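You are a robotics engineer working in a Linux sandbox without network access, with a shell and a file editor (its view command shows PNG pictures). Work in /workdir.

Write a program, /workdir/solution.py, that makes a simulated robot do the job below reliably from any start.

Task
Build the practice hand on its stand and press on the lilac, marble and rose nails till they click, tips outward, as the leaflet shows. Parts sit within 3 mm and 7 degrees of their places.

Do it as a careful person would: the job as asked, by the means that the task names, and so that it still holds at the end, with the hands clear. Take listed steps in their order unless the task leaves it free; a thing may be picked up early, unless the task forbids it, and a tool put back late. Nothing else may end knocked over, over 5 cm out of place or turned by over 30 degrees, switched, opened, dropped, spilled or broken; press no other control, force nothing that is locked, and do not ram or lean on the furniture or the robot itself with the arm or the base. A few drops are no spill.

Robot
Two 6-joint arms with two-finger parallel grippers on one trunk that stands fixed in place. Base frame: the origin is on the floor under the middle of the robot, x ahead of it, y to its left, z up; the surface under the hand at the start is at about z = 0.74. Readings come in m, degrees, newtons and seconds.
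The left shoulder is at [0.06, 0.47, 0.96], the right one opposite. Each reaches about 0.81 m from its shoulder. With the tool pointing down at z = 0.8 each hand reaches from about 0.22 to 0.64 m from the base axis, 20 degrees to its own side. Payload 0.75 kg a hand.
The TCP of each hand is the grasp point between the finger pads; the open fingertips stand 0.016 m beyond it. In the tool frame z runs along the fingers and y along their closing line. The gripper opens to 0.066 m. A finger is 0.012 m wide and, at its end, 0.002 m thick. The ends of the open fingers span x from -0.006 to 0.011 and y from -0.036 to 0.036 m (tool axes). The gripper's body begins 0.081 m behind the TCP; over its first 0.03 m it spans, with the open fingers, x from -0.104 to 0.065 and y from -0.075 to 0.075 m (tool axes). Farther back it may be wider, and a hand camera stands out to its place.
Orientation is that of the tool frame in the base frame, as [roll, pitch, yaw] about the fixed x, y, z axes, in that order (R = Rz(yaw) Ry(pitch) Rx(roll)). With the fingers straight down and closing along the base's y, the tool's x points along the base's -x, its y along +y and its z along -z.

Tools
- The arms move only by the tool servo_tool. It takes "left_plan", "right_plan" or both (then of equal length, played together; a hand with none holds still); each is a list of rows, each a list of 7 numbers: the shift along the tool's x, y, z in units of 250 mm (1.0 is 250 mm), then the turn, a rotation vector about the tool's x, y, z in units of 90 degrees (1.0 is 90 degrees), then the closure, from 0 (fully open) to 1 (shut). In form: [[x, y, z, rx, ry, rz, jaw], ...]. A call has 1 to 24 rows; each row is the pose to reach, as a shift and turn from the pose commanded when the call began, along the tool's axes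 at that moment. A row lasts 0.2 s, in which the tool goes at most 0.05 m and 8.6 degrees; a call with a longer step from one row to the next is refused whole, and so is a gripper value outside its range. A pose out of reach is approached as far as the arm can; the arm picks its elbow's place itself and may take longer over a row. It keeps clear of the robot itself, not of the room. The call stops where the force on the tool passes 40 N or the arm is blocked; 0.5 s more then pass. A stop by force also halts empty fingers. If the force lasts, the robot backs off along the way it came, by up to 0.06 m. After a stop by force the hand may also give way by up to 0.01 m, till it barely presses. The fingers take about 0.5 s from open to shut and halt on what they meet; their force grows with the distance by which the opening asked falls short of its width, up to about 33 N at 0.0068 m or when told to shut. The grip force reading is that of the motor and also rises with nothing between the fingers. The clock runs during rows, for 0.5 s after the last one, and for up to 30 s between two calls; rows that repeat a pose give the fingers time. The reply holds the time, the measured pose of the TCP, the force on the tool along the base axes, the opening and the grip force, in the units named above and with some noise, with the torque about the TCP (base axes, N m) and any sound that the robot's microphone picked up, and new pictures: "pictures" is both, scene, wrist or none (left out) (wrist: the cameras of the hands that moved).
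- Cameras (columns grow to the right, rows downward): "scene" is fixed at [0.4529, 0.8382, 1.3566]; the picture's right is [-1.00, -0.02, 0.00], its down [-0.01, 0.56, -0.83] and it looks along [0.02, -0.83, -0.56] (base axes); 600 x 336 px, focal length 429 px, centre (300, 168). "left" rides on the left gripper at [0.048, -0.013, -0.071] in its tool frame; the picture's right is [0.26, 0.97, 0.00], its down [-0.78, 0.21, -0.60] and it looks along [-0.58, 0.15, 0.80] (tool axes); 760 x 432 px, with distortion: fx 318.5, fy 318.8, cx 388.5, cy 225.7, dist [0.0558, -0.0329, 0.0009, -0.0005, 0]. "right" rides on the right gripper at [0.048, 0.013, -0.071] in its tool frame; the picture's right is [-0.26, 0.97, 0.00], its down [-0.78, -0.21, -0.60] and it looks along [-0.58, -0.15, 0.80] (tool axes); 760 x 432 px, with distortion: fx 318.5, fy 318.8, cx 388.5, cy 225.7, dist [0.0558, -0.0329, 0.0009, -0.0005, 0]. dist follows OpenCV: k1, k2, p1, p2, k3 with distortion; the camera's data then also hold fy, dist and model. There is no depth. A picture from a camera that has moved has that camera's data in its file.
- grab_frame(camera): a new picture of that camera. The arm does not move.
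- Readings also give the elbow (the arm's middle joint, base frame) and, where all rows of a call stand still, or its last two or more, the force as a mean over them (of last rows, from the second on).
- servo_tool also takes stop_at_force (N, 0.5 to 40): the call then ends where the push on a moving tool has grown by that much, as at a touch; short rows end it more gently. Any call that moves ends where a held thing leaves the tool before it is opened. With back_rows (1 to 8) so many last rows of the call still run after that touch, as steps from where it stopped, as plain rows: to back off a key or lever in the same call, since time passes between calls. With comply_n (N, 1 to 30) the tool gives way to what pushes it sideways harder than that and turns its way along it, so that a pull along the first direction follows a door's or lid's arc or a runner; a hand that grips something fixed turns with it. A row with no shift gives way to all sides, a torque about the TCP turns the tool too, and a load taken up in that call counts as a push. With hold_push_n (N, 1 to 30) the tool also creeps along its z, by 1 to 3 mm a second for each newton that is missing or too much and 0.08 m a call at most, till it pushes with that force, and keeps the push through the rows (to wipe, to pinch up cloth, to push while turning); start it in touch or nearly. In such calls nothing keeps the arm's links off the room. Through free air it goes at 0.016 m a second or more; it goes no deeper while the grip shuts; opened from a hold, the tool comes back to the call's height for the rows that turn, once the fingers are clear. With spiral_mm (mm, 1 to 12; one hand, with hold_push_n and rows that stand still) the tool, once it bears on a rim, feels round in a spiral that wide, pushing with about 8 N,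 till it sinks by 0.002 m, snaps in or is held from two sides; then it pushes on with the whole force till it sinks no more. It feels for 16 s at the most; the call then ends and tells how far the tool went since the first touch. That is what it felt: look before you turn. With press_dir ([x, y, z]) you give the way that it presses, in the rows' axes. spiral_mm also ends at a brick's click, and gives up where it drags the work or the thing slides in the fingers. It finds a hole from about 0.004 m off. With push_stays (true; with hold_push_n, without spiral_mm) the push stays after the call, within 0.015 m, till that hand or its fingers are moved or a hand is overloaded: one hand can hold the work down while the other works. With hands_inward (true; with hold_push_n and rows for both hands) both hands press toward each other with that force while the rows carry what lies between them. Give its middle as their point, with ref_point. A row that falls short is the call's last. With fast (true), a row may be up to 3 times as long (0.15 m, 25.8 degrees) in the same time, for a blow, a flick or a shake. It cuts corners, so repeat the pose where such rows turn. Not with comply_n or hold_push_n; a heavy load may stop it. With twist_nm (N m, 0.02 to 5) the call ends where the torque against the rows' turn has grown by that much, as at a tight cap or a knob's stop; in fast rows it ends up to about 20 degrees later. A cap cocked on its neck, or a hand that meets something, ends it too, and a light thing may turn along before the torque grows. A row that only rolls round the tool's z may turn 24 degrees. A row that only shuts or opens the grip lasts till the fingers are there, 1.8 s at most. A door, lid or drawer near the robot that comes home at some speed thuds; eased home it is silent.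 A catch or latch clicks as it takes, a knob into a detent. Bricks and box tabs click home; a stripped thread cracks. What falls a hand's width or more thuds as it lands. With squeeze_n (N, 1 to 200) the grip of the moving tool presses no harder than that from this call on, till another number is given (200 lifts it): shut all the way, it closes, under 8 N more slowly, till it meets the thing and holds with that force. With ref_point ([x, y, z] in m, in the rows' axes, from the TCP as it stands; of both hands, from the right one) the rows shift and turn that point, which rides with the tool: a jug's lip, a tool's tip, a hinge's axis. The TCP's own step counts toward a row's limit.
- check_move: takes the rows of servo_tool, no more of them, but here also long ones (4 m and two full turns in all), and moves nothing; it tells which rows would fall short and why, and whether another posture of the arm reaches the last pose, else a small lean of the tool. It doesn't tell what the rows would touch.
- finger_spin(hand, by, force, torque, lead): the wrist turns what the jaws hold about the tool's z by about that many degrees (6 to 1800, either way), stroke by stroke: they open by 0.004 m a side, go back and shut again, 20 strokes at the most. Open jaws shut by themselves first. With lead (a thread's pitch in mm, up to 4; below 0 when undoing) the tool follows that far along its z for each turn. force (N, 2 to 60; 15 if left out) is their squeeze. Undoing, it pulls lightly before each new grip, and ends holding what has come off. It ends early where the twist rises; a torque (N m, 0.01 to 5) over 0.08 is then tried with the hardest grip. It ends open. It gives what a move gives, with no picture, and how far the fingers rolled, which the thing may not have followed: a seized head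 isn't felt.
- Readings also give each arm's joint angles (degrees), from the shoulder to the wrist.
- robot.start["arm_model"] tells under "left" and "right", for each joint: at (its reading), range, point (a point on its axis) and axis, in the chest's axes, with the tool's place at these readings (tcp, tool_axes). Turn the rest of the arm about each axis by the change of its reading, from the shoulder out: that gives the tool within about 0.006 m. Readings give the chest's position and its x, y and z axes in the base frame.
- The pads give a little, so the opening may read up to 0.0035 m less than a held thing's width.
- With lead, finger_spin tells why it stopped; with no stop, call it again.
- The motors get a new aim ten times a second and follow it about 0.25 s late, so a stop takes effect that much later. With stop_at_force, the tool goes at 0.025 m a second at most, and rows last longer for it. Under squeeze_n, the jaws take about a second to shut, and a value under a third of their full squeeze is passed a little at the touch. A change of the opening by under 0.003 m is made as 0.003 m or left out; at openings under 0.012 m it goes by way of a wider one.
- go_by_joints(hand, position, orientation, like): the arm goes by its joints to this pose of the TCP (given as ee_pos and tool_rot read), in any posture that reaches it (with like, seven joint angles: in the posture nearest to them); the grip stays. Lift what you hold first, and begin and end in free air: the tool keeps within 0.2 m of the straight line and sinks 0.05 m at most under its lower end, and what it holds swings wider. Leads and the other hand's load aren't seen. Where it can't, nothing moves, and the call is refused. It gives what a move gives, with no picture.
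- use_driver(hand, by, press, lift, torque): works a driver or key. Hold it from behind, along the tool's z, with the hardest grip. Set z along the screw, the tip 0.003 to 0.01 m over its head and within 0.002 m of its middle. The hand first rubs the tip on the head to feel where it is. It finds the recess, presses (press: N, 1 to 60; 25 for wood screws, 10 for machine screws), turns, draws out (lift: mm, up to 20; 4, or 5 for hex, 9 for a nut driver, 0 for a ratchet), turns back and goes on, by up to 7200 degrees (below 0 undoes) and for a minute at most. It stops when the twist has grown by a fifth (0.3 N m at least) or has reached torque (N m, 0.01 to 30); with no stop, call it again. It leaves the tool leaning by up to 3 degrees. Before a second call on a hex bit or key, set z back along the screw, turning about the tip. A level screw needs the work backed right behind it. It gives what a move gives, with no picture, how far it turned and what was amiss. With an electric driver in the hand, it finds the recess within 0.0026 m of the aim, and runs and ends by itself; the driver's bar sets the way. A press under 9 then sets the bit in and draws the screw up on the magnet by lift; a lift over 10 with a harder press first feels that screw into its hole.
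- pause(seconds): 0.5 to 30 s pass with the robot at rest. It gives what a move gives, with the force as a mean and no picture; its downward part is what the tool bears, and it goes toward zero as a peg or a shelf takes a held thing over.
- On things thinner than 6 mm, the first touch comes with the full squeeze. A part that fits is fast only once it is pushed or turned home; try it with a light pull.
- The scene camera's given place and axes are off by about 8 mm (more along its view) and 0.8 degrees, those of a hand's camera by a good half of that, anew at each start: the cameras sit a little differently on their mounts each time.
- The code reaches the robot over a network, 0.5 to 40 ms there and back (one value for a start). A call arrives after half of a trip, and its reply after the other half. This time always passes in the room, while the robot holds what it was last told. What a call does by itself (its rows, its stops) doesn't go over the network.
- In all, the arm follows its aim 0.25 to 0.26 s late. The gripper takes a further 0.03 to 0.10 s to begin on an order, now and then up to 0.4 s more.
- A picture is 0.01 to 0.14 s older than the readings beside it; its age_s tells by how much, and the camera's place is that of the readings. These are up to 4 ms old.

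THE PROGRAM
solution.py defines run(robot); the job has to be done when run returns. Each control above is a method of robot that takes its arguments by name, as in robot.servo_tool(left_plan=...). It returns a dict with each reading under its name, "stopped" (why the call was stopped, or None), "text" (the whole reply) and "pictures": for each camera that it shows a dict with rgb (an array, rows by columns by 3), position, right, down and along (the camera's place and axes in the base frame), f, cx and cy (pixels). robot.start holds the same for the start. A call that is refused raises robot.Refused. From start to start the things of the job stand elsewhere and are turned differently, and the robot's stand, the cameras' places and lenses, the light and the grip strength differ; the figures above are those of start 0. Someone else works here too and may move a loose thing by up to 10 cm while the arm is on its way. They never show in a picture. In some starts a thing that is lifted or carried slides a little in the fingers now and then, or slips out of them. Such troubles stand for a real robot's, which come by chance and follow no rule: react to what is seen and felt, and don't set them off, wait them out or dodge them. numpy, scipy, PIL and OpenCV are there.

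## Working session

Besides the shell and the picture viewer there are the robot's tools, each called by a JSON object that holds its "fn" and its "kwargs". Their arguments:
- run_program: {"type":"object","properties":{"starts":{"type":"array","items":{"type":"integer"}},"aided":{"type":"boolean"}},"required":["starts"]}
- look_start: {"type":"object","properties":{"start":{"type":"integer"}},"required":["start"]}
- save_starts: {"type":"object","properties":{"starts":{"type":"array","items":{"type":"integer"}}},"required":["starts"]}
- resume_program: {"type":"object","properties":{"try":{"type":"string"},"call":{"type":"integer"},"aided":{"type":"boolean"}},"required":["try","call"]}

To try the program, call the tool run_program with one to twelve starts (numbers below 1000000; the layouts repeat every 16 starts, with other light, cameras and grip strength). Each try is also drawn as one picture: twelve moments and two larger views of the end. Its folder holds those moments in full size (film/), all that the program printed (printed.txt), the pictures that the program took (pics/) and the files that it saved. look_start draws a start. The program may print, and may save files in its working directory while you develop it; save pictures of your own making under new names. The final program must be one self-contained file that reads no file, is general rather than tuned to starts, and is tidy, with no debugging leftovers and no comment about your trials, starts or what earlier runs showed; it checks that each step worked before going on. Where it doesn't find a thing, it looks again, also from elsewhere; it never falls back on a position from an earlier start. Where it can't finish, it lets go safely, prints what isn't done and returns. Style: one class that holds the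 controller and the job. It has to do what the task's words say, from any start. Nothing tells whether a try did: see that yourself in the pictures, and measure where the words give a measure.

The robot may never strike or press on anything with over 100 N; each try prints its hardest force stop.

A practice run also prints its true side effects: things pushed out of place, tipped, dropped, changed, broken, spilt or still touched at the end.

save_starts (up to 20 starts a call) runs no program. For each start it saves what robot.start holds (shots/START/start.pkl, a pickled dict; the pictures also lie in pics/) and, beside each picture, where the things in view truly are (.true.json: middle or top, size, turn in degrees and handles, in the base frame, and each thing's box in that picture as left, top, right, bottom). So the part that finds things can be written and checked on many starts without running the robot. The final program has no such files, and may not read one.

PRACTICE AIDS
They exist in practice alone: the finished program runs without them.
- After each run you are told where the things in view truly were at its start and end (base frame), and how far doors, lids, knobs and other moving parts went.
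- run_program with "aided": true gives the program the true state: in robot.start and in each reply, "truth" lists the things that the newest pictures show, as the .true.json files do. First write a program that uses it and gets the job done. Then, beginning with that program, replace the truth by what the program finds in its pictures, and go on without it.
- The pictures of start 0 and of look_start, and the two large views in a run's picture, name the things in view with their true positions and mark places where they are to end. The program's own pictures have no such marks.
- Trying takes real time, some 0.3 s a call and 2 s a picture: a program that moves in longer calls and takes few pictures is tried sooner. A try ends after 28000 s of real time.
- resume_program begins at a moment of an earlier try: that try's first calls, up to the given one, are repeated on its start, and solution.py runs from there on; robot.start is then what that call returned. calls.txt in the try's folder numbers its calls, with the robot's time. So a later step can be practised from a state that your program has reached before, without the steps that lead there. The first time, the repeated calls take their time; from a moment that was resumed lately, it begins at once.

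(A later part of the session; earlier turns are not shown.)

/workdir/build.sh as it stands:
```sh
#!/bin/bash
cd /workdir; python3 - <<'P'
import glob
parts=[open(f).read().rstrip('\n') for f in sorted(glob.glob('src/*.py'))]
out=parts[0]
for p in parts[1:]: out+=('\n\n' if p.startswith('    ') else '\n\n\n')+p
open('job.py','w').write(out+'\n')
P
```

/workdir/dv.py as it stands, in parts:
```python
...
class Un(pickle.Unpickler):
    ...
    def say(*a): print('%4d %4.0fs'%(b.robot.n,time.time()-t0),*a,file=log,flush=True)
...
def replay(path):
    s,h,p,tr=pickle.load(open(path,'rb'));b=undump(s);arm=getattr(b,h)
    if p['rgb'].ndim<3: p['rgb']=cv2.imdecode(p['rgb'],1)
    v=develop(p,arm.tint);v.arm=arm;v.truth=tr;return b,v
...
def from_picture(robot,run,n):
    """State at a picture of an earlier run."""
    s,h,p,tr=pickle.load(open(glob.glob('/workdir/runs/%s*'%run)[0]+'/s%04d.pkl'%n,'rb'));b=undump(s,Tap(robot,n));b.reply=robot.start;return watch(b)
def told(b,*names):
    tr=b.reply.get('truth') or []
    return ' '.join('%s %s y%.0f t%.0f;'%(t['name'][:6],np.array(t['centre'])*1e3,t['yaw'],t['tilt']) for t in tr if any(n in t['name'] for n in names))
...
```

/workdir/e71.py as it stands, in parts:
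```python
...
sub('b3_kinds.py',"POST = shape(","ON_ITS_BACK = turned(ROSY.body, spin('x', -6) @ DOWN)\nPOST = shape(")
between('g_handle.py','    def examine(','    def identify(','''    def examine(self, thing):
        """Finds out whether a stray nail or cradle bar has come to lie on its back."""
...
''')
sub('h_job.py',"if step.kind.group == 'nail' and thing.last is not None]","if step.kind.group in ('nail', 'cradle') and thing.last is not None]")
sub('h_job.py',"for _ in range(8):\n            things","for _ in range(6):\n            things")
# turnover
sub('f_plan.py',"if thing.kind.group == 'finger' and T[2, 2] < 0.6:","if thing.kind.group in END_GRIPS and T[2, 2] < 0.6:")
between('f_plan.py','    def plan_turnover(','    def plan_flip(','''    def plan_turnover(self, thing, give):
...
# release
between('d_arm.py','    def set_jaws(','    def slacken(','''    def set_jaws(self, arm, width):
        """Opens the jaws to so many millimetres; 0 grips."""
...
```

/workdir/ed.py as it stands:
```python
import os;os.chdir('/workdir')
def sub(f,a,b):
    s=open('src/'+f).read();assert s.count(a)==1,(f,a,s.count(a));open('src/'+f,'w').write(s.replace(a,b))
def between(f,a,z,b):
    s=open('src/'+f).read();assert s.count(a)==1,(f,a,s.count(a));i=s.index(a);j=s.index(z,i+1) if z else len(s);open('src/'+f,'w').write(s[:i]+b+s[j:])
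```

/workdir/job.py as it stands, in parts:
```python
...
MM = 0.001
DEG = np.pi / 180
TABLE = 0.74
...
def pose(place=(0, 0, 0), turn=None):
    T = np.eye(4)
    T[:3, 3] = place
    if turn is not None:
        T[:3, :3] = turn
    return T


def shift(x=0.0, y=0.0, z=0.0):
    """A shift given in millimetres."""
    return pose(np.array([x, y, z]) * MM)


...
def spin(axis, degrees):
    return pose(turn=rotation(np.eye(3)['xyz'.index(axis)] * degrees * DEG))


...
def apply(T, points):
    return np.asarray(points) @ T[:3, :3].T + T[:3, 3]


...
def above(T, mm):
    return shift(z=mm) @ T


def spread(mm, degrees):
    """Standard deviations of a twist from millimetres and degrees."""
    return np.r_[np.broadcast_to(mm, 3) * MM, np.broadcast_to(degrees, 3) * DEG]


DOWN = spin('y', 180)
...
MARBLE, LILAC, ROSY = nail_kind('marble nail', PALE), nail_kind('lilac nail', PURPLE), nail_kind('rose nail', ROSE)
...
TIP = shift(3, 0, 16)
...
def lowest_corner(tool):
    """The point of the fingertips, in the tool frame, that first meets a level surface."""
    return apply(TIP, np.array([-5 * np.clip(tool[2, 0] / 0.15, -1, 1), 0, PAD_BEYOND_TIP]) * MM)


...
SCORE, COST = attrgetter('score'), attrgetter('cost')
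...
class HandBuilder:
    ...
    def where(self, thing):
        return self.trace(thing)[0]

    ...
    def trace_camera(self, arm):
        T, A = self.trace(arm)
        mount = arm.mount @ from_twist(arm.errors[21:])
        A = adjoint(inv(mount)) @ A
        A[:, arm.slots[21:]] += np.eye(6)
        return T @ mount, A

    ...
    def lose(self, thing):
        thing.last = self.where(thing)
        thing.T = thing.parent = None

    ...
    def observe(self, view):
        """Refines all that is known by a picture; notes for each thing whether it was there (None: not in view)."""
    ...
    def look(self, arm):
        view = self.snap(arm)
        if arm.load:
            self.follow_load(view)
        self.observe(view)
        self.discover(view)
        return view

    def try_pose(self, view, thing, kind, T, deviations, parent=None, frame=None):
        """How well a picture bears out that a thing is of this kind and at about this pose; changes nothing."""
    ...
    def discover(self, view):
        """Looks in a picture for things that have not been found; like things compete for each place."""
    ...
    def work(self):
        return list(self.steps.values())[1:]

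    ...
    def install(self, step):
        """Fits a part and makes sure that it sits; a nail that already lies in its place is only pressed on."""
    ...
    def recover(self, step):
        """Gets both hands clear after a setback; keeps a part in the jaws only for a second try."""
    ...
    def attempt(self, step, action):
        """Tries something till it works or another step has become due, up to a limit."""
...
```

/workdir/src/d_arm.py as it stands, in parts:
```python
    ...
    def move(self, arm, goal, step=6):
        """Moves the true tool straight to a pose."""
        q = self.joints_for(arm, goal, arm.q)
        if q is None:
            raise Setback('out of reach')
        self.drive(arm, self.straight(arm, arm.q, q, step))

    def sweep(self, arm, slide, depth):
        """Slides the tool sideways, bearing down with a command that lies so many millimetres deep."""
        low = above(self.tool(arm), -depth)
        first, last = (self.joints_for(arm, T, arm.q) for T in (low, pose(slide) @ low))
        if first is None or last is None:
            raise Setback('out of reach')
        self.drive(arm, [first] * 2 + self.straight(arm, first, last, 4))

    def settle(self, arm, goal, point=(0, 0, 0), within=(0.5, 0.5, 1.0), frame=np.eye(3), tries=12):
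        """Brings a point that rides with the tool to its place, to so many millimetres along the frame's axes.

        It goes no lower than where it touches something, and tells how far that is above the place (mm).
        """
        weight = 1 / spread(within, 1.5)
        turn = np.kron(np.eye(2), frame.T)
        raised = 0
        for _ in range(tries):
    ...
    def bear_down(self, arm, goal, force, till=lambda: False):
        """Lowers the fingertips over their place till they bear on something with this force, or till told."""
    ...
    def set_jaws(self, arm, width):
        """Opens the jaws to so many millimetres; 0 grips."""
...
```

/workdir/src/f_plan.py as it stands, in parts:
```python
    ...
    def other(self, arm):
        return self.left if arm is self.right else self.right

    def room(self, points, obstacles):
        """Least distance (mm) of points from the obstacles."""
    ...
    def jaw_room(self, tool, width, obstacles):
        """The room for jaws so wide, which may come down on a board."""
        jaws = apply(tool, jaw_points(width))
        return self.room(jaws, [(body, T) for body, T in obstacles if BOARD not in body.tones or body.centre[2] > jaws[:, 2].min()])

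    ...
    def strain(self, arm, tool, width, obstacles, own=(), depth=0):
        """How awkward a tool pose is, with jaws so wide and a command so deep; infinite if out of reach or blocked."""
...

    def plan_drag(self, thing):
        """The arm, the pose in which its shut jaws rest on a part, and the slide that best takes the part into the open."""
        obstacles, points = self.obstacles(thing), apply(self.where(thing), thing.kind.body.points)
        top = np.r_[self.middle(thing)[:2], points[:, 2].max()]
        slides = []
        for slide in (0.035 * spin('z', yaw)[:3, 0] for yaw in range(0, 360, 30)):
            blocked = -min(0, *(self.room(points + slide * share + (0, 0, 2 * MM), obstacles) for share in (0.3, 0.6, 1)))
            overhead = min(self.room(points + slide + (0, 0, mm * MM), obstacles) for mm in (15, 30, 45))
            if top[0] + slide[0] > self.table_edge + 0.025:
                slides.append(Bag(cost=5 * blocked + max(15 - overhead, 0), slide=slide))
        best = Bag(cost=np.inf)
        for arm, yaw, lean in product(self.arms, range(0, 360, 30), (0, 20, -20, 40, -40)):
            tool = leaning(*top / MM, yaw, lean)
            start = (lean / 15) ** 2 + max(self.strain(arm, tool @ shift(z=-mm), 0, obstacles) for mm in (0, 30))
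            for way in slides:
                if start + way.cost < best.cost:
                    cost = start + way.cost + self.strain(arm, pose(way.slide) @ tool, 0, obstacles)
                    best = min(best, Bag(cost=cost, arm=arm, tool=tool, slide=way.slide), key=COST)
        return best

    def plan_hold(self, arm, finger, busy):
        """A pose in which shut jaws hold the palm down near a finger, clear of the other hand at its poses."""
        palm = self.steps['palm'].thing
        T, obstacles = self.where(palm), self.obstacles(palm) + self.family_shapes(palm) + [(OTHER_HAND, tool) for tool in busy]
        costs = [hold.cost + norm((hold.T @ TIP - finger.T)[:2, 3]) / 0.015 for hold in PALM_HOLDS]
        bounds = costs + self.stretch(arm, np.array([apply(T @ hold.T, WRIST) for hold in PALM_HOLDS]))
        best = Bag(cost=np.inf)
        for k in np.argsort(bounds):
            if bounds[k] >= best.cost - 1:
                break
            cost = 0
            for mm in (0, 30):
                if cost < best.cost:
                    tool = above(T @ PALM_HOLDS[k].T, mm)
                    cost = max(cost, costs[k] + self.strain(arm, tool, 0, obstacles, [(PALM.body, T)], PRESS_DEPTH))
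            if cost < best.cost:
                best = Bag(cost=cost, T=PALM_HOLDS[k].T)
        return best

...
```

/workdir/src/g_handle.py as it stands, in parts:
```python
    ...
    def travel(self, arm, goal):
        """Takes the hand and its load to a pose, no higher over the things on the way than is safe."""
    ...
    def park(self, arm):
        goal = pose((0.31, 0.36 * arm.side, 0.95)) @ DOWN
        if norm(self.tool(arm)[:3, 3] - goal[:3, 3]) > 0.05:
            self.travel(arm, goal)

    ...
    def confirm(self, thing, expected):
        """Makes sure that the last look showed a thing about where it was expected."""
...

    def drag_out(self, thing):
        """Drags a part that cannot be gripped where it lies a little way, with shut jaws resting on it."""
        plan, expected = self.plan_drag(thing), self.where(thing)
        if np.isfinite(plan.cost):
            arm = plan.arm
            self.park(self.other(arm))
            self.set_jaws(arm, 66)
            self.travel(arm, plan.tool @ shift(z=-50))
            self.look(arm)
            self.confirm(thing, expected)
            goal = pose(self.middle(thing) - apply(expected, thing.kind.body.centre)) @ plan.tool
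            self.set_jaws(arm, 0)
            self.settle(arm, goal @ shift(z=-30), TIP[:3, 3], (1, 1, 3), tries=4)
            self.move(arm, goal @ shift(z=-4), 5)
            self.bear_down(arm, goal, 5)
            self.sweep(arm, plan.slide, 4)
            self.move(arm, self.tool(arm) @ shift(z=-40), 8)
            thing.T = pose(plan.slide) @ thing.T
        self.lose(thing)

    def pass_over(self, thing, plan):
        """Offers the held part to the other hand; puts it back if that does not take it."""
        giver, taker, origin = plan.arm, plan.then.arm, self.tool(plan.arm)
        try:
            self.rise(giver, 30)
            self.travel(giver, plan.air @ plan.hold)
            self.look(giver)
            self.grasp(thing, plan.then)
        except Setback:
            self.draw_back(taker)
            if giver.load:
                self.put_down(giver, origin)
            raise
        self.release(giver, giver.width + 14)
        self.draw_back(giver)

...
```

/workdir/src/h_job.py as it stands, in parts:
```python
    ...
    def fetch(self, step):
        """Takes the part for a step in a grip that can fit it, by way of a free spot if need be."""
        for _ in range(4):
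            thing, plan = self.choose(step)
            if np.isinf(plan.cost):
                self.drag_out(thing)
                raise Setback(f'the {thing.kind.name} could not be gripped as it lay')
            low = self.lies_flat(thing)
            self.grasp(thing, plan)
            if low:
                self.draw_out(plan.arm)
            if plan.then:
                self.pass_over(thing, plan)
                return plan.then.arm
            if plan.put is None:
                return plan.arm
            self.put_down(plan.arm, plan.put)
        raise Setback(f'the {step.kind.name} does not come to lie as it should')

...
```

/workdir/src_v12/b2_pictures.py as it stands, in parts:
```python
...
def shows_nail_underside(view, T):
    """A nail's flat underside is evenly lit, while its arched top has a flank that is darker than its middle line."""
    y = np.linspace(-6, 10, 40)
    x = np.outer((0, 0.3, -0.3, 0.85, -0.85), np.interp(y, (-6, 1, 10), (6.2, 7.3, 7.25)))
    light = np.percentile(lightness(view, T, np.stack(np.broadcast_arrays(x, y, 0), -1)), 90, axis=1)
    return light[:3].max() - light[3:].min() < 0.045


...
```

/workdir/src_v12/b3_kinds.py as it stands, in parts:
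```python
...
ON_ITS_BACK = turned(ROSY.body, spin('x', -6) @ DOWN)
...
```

View /workdir/v/a.png

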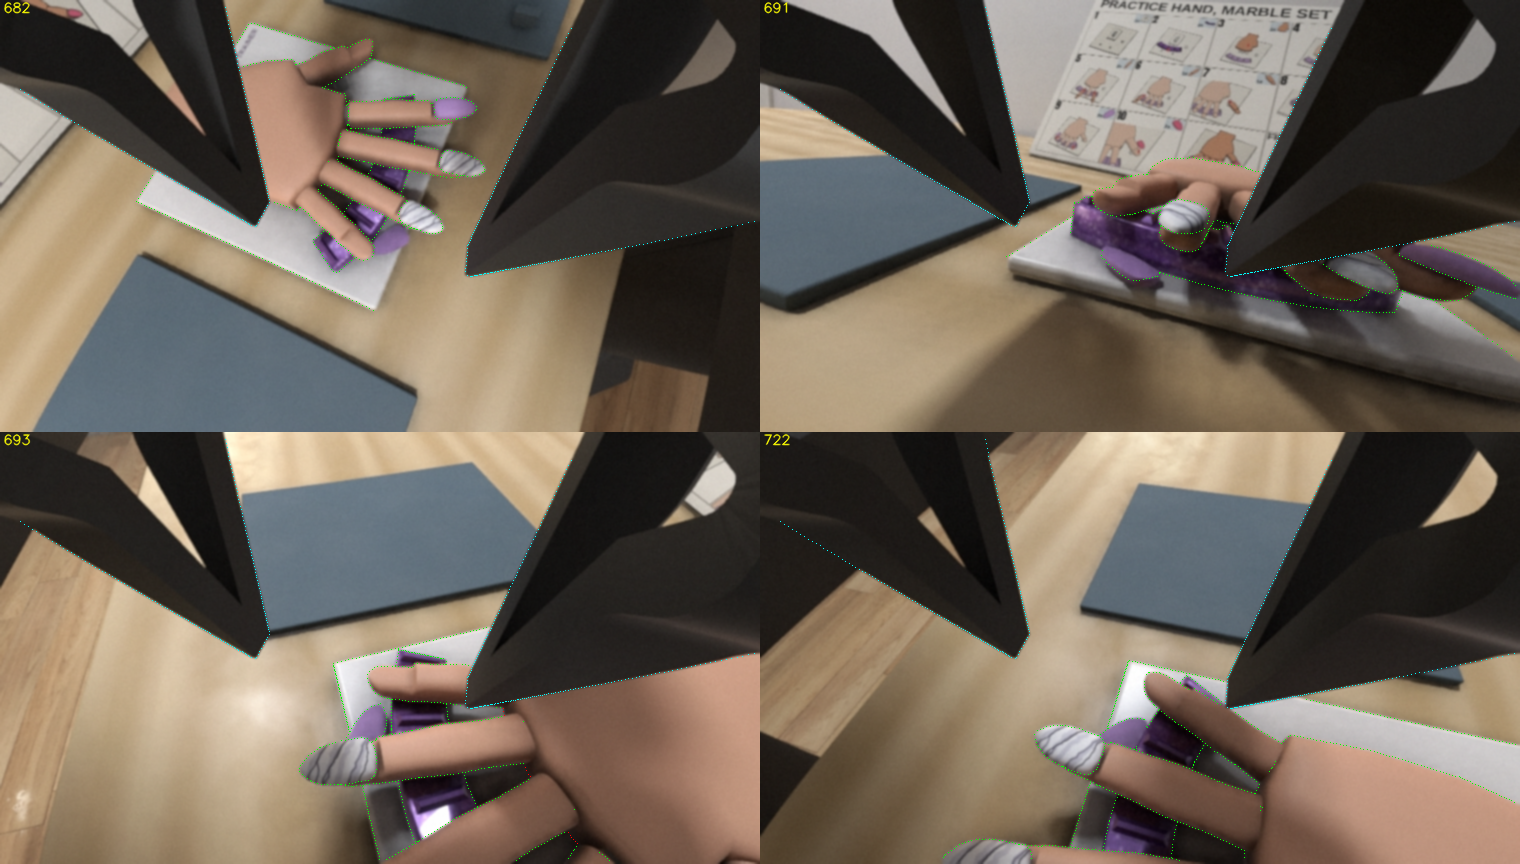

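```bash
cd /workdir; cat > /tmp/e2.py <<'P'
import sys;sys.path.insert(0,'/workdir')
from ed import *
between('f_plan.py',"    def plan_drag(self, thing):","    def plan_hold(",'''    def plan_push(self, thing):
        """The arm, the pose of its shut jaws behind a part, and the slide that best pushes the part into the open."""
        obstacles, middle = self.obstacles(thing), self.middle(thing)
        points, options = apply(self.where(thing), thing.kind.body.points), []
        for way in range(0, 360, 30):
            ahead = spin('z', way)[:3, 0] * MM
            blocked = -min(0, *(self.room(points + mm * ahead + (0, 0, 2 * MM), obstacles) for mm in (8, 16, 30)))
            overhead = min(self.room(points + 30 * ahead + (0, 0, mm * MM), obstacles) for mm in (15, 30, 45))
            rear = np.r_[middle[:2], points[:, 2].min() + MM] + ahead * ((points - middle) @ ahead).min() / MM ** 2
            if middle[0] + 40 * ahead[0] < self.table_edge + 0.025:
                continue
            for gap, flip, roll, lean in product((5, 1, -2), (90, -90), (0, 20, 35), (0, 20, -20, 40, -40)):
                turn = spin('z', way) @ spin('y', roll) @ spin('z', flip) @ spin('y', lean) @ DOWN
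                tool = pose(rear - gap * ahead - turn[:3, :3] @ lowest_corner(turn), turn[:3, :3])
                cost = 4 * blocked + max(15 - overhead, 0) + 5 - gap + roll / 10 + abs(lean) / 10
                options += [Bag(cost=cost, arm=arm, tool=tool, slide=(30 + gap) * ahead) for arm in self.arms]
        best = Bag(cost=np.inf)
        for option in sorted(options, key=COST):
            for T in option.tool, option.tool @ shift(z=-25), pose(option.slide / 2) @ option.tool, pose(option.slide) @ option.tool:
                if option.cost < best.cost:
                    option.cost += self.strain(option.arm, T, 0, obstacles) / 2
            best = min(best, option, key=COST)
        return best

''')
between('g_handle.py',"    def drag_out(self, thing):","    def pass_over(",'''    def push_out(self, thing):
        """Pushes a part that cannot be gripped where it lies a little way with shut jaws."""
        plan, expected = self.plan_push(thing), self.where(thing)
        if np.isfinite(plan.cost):
            arm = plan.arm
            self.park(self.other(arm))
            self.set_jaws(arm, 66)
            self.travel(arm, plan.tool @ shift(z=-55))
            self.look(arm)
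            self.confirm(thing, expected)
            goal = pose(self.middle(thing) - apply(expected, thing.kind.body.centre)) @ plan.tool
            self.set_jaws(arm, 0)
            for mm in 30, 6:
                self.move(arm, goal @ shift(z=-mm), 5)
                self.settle(arm, goal @ shift(z=-mm), TIP[:3, 3], (1, 1, 1.5), tries=4)
            self.move(arm, goal, 3)
            self.bear_down(arm, goal, 5)
            self.move(arm, pose(plan.slide) @ above(goal, -1.5), 3)
            self.move(arm, self.tool(arm) @ shift(z=-40), 8)
            thing.T = pose(plan.slide) @ thing.T
        self.lose(thing)

''')
between('d_arm.py',"    def sweep(self","    def settle(","")
sub('h_job.py',"self.drag_out(thing)","self.push_out(thing)")
P
python3 /tmp/e2.py && ./build.sh; cat > t1.py <<'P'
from dv import *
for n in (691,719):
    b,v=replay('runs/089_start138/s%04d.pkl'%n);b.observe(v)
    nail=[t for t in b.things if t.kind is LILAC and t.parent is None][0]
    print(b.middle(nail)*1e3,b.where(nail)[:3,:3].round(2)*10)
    t0=time.time();p=b.plan_push(nail);print(time.time()-t0,p.cost)
    if np.isfinite(p.cost): print(p.arm.name,apply(p.tool,lowest_corner(p.tool))*1e3,p.tool[:3,:3].T*10,p.slide*1e3,b.jaw_room(p.tool,0,b.obstacles(nail)))
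P
python3 t1.py
```

```text
[351.9 118.4 756.9] [[-7.5 -6.6 -0.1]
 [ 6.6 -7.5  0.3]
 [-0.3  0.2 10. ]]
0.49570441246032715 12.40850595913407
left [359.1 114.2 755. ] [[-5.  -8.7 -0. ]
 [-8.1  4.7 -3.4]
 [ 3.  -1.7 -9.4]] [-26.8  15.5   0. ] -0.6687948251265438
[353.7 117.2 756.3] [[-7.1 -7.  -0.1]
 [ 7.  -7.1  0.3]
 [-0.3  0.1 10. ]]
0.9284634590148926 14.832862017841494
left [358.5 114.4 754.5] [[-5.  -8.7 -0. ]
 [-8.1  4.7 -3.4]
 [ 3.  -1.7 -9.4]] [-24.2  14.    0. ] -0.2548830260239998
```

```bash
cd /workdir; grep -n -A22 "^def shows_nail_underside" src/b2_pictures.py; grep -n "ON_ITS_BACK =" src/*.py; cat src/b3_kinds.py | tail -32; cat > t1.py <<'P'
from dv import *
for n in (682,684,686,689,712,714,717):
    b,v=replay('runs/089_start138/s%04d.pkl'%n);b.observe(v);b.discover(v)
    nail=[t for t in b.things if t.kind is LILAC and t.parent is None and t.T is not None]
    if nail: print(n,b.middle(nail[0])*1e3,shows_nail_underside(v,inv(b.trace_camera(v.arm)[0])@b.where(nail[0])))
for n in (691,719,807,896,987):
    b,v=replay('runs/089_start138/s%04d.pkl'%n)
    nail=[t for t in b.things if t.kind is LILAC and t.parent is None][0];T=nail.T
    print(n,b.middle(nail)*1e3)
    for side in np.eye(4),ON_ITS_BACK:
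      for turn in 0,180:
        flat=pose([*T[:2, 3], TABLE]) @ spin('z', turn+np.arctan2(-T[0, 1], T[1, 1]) / DEG) @ side
        tr=[b.try_pose(v,nail,nail.kind,above(flat,h),spread((2, 2, 1.5), (1, 1, 4))) for h in range(-2,23,4)]
        print('   ',side[2,2].round(),turn,' '.join('%.2f@%.0f'%(t.score,t.middle[2]*1e3) for t in tr))
P
python3 t1.py
```

```text
259:def shows_nail_underside(view, T):
260-    """A nail's flat underside is evenly lit, while its arched top has a flank that is darker than its middle line."""
261-    y = np.linspace(-6, 10, 40)
262-    x = np.outer((0, 0.3, -0.3, 0.85, -0.85), np.interp(y, (-6, 1, 10), (6.2, 7.3, 7.25)))
263-    light = np.percentile(lightness(view, T, np.stack(np.broadcast_arrays(x, y, 0), -1)), 90, axis=1)
264-    return light[:3].max() - light[3:].min() < 0.045
265-
266-
267-def shows_cradle_underside(view, T):
268-    """The cradle bar's underside has peg holes, which are darker than all around them."""
269-    patch = box((-2, 0, 2), (-1.5, 0, 1.5), (20 if inv(T)[2, 3] > 0 else 0.9,))
270-    spots = np.array([(side * x, y, 0) for side in (1, -1) for x, y in ((30, -2), (21, -3.5), (39, 0.5), (28, 6), (32, -10))])
271-    light = np.median(lightness(view, T, spots[:, None] + patch), 1).reshape(2, -1)
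272-    return np.max(light[:, 1:].min(1) - light[:, 0]) > 0.45
273-
274-
275-def floor_votes(view, camera, scene, floor):
276-    """Where on a grid a picture shows the table top ending towards the robot, and where a board (+) or none (-)."""
277-    rays = apply(inv(camera), floor)
278-    pixels = project(view, rays)
279-    free = in_frame(view, pixels)
280-    free[free] = np.isinf(first_met(scene, rays[free])[0])
281-    log = np.log(sample(view.rgb, pixels) + 8)
src/b3_kinds.py:36:ON_ITS_BACK = turned(ROSY.body, spin('x', -6) @ DOWN)


def finger_kind(name, length, half_width, half_height):
    return kind_of(name, finger_shape(length, half_width, half_height), ((SKIN, 0.75), (PALE, 0.25)), 2, 6, 0.45,
                   half_height + np.array([3, 0, 6]), spread((8, 8, 4), (6, 6, 6)),
                   [spin('y', roll) for roll in (90, -90, 180)], group='finger', length=length, width=2 * half_width + 0.5)


def nail_kind(name, tone):
    return kind_of(name, nail_shape(tone), ((tone, 1),), 1.5, 15, 0.55, [18, 0, 6], spread((6, 6, 9), (4, 4, 12)),
                   [spin('z', 180)], group='nail', width=14.2)


FLAT = spread((12, 12, 0.2), (0.1, 0.1, 5))
STAND = kind_of('stand', stand_shape(), ((WHITE, 1),), 4, 5, 0.4, [0], FLAT, [spin('z', a) for a in (90, 180, 270)], group='stand', width=36)
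CRADLE = kind_of('cradle bar', cradle_shape(), ((PURPLE, 1),), 3, 5, 0.5, [4, 0, 6], spread((8, 8, 4), (7, 5, 6)),
                 [spin('z', 180)], group='cradle', width=23.5)
PALM = kind_of('palm', palm_shape(), ((SKIN, 1),), 3, 10, 0.5, [5, 0, 6], spread((8, 8, 3), (3, 3, 9)),
               [spin('z', a) for a in range(30, 360, 30)], group='palm', width=53.5)
LONG = finger_kind('long finger', 84.25, 8.05, 8)
MEDIUM = finger_kind('medium finger', 74.15, 8.05, 8)
SHORT = finger_kind('short finger', 58.15, 7.33, 8)
THUMB = finger_kind('thumb', 56.2, 9.58, 8.95)
MARBLE, LILAC, ROSY = nail_kind('marble nail', PALE), nail_kind('lilac nail', PURPLE), nail_kind('rose nail', ROSE)
ON_ITS_BACK = turned(ROSY.body, spin('x', -6) @ DOWN)
POST = shape((box((-4, 4), (-8, 8), (-12, 0)), GREY))
POST_WITH_NAIL = shape((box((-9, 9), (-15, 15), (-12, 6)), GREY))
KINDS = STAND, CRADLE, PALM, LONG, MEDIUM, MEDIUM, SHORT, THUMB, MARBLE, MARBLE, LILAC, LILAC, ROSY


def kinds_like(kind):
    return list({other.name: other for other in KINDS if other.group == kind.group}.values())
682 [353.  118.4 761.3] False
684 [353.3 118.  759. ] False
686 [353.2 118.1 759.3] False
689 [353.4 118.  758.4] False
712 [354.1 117.1 756. ] False
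714 [353.9 117.  756.4] False
717 [353.9 116.9 756.1] False
691 [353.4 118.  758.4]
    1.0 0 0.00@741 0.00@745 0.00@749 0.61@755 0.63@756 0.64@757 0.00@765
    1.0 180 0.00@741 0.00@745 0.00@749 0.32@754 0.43@756 0.28@758 0.00@765
    -1.0 0 0.00@741 0.00@745 0.00@750 0.55@754 0.58@756 0.25@758 0.00@764
    -1.0 180 0.00@741 0.00@745 0.39@751 0.44@752 0.48@753 0.00@761 0.00@765
719 [353.9 116.9 756.1]
    1.0 0 0.00@741 0.00@745 0.00@749 0.66@755 0.66@756 0.66@757 0.00@765
    1.0 180 0.00@741 0.00@745 0.00@749 0.39@754 0.40@756 0.00@761 0.00@765
    -1.0 0 0.00@741 0.00@745 0.00@749 0.55@755 0.59@756 0.00@761 0.00@765
    -1.0 180 0.00@741 0.00@745 0.00@750 0.53@752 0.54@754 0.00@761 0.00@765
807 [355. 115. 756.]
    1.0 0 0.00@741 0.00@745 0.00@749 0.48@754 0.52@756 0.00@761 0.00@765
    1.0 180 0.00@741 0.00@745 0.00@749 0.39@754 0.40@755 0.00@761 0.00@765
    -1.0 0 0.00@741 0.00@745 0.00@750 0.51@753 0.57@756 0.00@761 0.00@765
    -1.0 180 0.00@741 0.00@745 0.00@749 0.49@752 0.47@754 0.00@761 0.00@765
896 [353.4 114.9 754.5]
    1.0 0 0.00@741 0.00@745 0.00@749 0.51@755 0.52@756 0.00@761 0.00@765
    1.0 180 0.00@741 0.00@745 0.00@749 0.40@754 0.41@755 0.00@761 0.00@765
    -1.0 0 0.00@741 0.00@745 0.00@749 0.50@754 0.46@755 0.00@761 0.00@765
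    -1.0 180 0.00@741 0.00@745 0.00@751 0.45@752 0.15@756 0.00@761 0.00@765
987 [353.  113.4 754.4]
    1.0 0 0.00@741 0.00@745 0.00@749 0.49@755 0.51@756 0.00@761 0.00@765
    1.0 180 0.00@741 0.00@745 0.00@749 0.23@754 0.40@756 0.00@761 0.00@765
    -1.0 0 0.00@741 0.00@745 0.00@750 0.49@754 0.48@755 0.00@761 0.00@765
    -1.0 180 0.00@741 0.00@745 0.00@749 0.42@752 0.15@756 0.00@761 0.00@765
```

```bash
cd /workdir; python3 - <<'P'
from ed import *
sub('g_handle.py',"pose(plan.slide) @ above(goal, -1.5), 3)","pose(plan.slide) @ above(self.tool(arm), -1), 3)")
P
./build.sh; cat > solution.py <<'P'
import sys; sys.path.insert(0,'/workdir')
from dv import *
def run(robot):
    b=from_picture(robot,'088_start138',676)
    b.robot.limit=676+200
    st=b.steps['little nail'];st.failures+=1
    b.recover(st)
    f=b.push_out
    def g(t,f=f):
        b.say('PUSH from',told(b,'lilac'));f(t);b.say('PUSH done',told(b,'lilac'))
    b.push_out=g
    b.attempt(st,lambda:b.install(st))
    print([s.name for s in b.work() if not s.done])
P
```

```text
(no output)
```

{"fn": "resume_program", "kwargs": {"try": "088_start138", "call": 676, "aided": true}}

```text
start 138: the program crashed; ended at 1797 s after 200 calls; force stops 0; side effects: none; picture: runs/090_start138/film.png
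truly, at the start (base frame, m): hand stand middle [0.443, 0.072, 0.759], turned -90.0 degrees; purple cradle bar middle [0.283, 0.195, 0.754], turned 81.0 degrees; practice palm middle [0.467, 0.245, 0.758], turned 2.0 degrees; long practice finger middle [0.409, -0.076, 0.754], turned -110.0 degrees; practice thumb middle [0.446, -0.13, 0.755], turned -90.0 degrees; medium practice finger middle [0.44, -0.172, 0.754], turned 93.0 degrees; short practice finger middle [0.445, -0.21, 0.754], turned -90.0 degrees; medium practice finger middle [0.437, -0.25, 0.754], turned -90.0 degrees; marble nail middle [0.322, -0.09, 0.76], turned -90.0 degrees; lilac nail middle [0.322, -0.13, 0.76], turned -90.0 degrees; rose nail middle [0.322, -0.17, 0.76], turned -90.0 degrees; marble nail middle [0.322, -0.21, 0.76], turned -90.0 degrees; lilac nail middle [0.322, -0.25, 0.76], turned -90.0 degrees; finger board middle [0.395, -0.17, 0.749], turned -90.0 degrees; palm board middle [0.41, 0.275, 0.743], turned -90.0 degrees; leaflet middle [0.741, 0.113, 0.873], turned -98.0 degrees
truly, at the end (base frame, m): hand stand middle [0.443, 0.072, 0.759], turned -90.0 degrees; practice palm middle [0.471, 0.076, 0.776], turned -90.0 degrees; long practice finger middle [0.372, 0.066, 0.775], turned -81.0 degrees; practice thumb middle [0.441, 0.019, 0.775], turned -38.0 degrees; medium practice finger middle [0.382, 0.039, 0.775], turned -69.0 degrees; marble nail middle [0.326, 0.059, 0.78], turned -84.0 degrees; rose nail middle [0.321, -0.17, 0.76], turned -90.0 degrees; marble nail middle [0.336, 0.098, 0.78], turned -94.0 degrees; lilac nail middle [0.359, 0.271, 0.748], turned -5.0 degrees; palm board middle [0.412, 0.276, 0.743], turned -90.0 degrees; finger board middle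 [0.395, -0.17, 0.749], turned -90.0 degrees; leaflet middle [0.741, 0.113, 0.873], turned -98.0 degrees
little nail: the lilac nail could not be gripped as it lay
little nail: the jaws did not close on the lilac nail as they should
little nail: the lilac nail could not be gripped as it lay
little nail: the lilac nail could not be gripped as it lay
call limit
```

```bash
cd /workdir; R=$(ls -d runs/* | tail -1); cut -c1-220 $R/log.txt | grep -v "look\|press " | head -60
```

```text
 676    0s recover
 676    0s review
 678    3s == little nail failures 1
 691   35s PUSH from lilac  [343.  23. 780.] y-68 t0; lilac  [352. 117. 752.] y-37 t174;
 705   64s PUSH done lilac  [344.  23. 780.] y-68 t0; lilac  [349. 118. 752.] y-36 t174;
 705   64s   !! in fetch the lilac nail could not be gripped as it lay
 705   64s recover
 706   66s review
 710   72s == little nail failures 2
 719   90s grasp lilac nail left cost 35 lean 1 at [348.6 118.7 754.8] relay
 732  113s   !! in grasp the jaws did not close on the lilac nail as they should
 732  113s recover
 733  114s review
 736  118s == little nail failures 3
 736  119s PUSH from lilac  [343.  24. 780.] y-69 t0; lilac  [349. 118. 752.] y-36 t174;
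 755  153s PUSH done lilac  [343.  24. 780.] y-69 t0; lilac  [335. 128. 742.] y-14 t174;
 755  153s   !! in fetch the lilac nail could not be gripped as it lay
 755  153s recover
 756  154s review
 760  160s == little nail failures 4
 772  187s PUSH from lilac  [343.  24. 780.] y-69 t0; lilac  [335. 128. 742.] y-14 t174;
 792  221s PUSH done lilac  [343.  24. 780.] y-69 t0; lilac  [301. 127. 742.] y-11 t174;
 792  221s   !! in fetch the lilac nail could not be gripped as it lay
 792  221s recover
 793  222s review
 796  227s == little nail failures 5
 808  265s grasp lilac nail left cost 11 lean 9 at [302.2 125.8 744.5] relay
 823  291s   width 13.299999999999999 [ 0.   1.4  2.3 -0.3  0.   0. ]
 823  291s put_down [345.  221.4 745. ]
 831  307s let_go
 848  342s grasp lilac nail left cost 30 lean 45 at [344.6 229.4 749.4] relay
 865  366s   width 13.299999999999999 [-0.1  0.6  1.2 -0.8 -0.1  0. ]
 865  366s put_down [361.  284.  752.5]
 872  382s let_go
```

```bash
cd /workdir; cp -r src src_v13; cp job.py solution.py; python3 -c "import solution; print('ok')"; df -h . | tail -1
```

```text
ok
/dev/vda        252G  4.5G   77G   6% /
```

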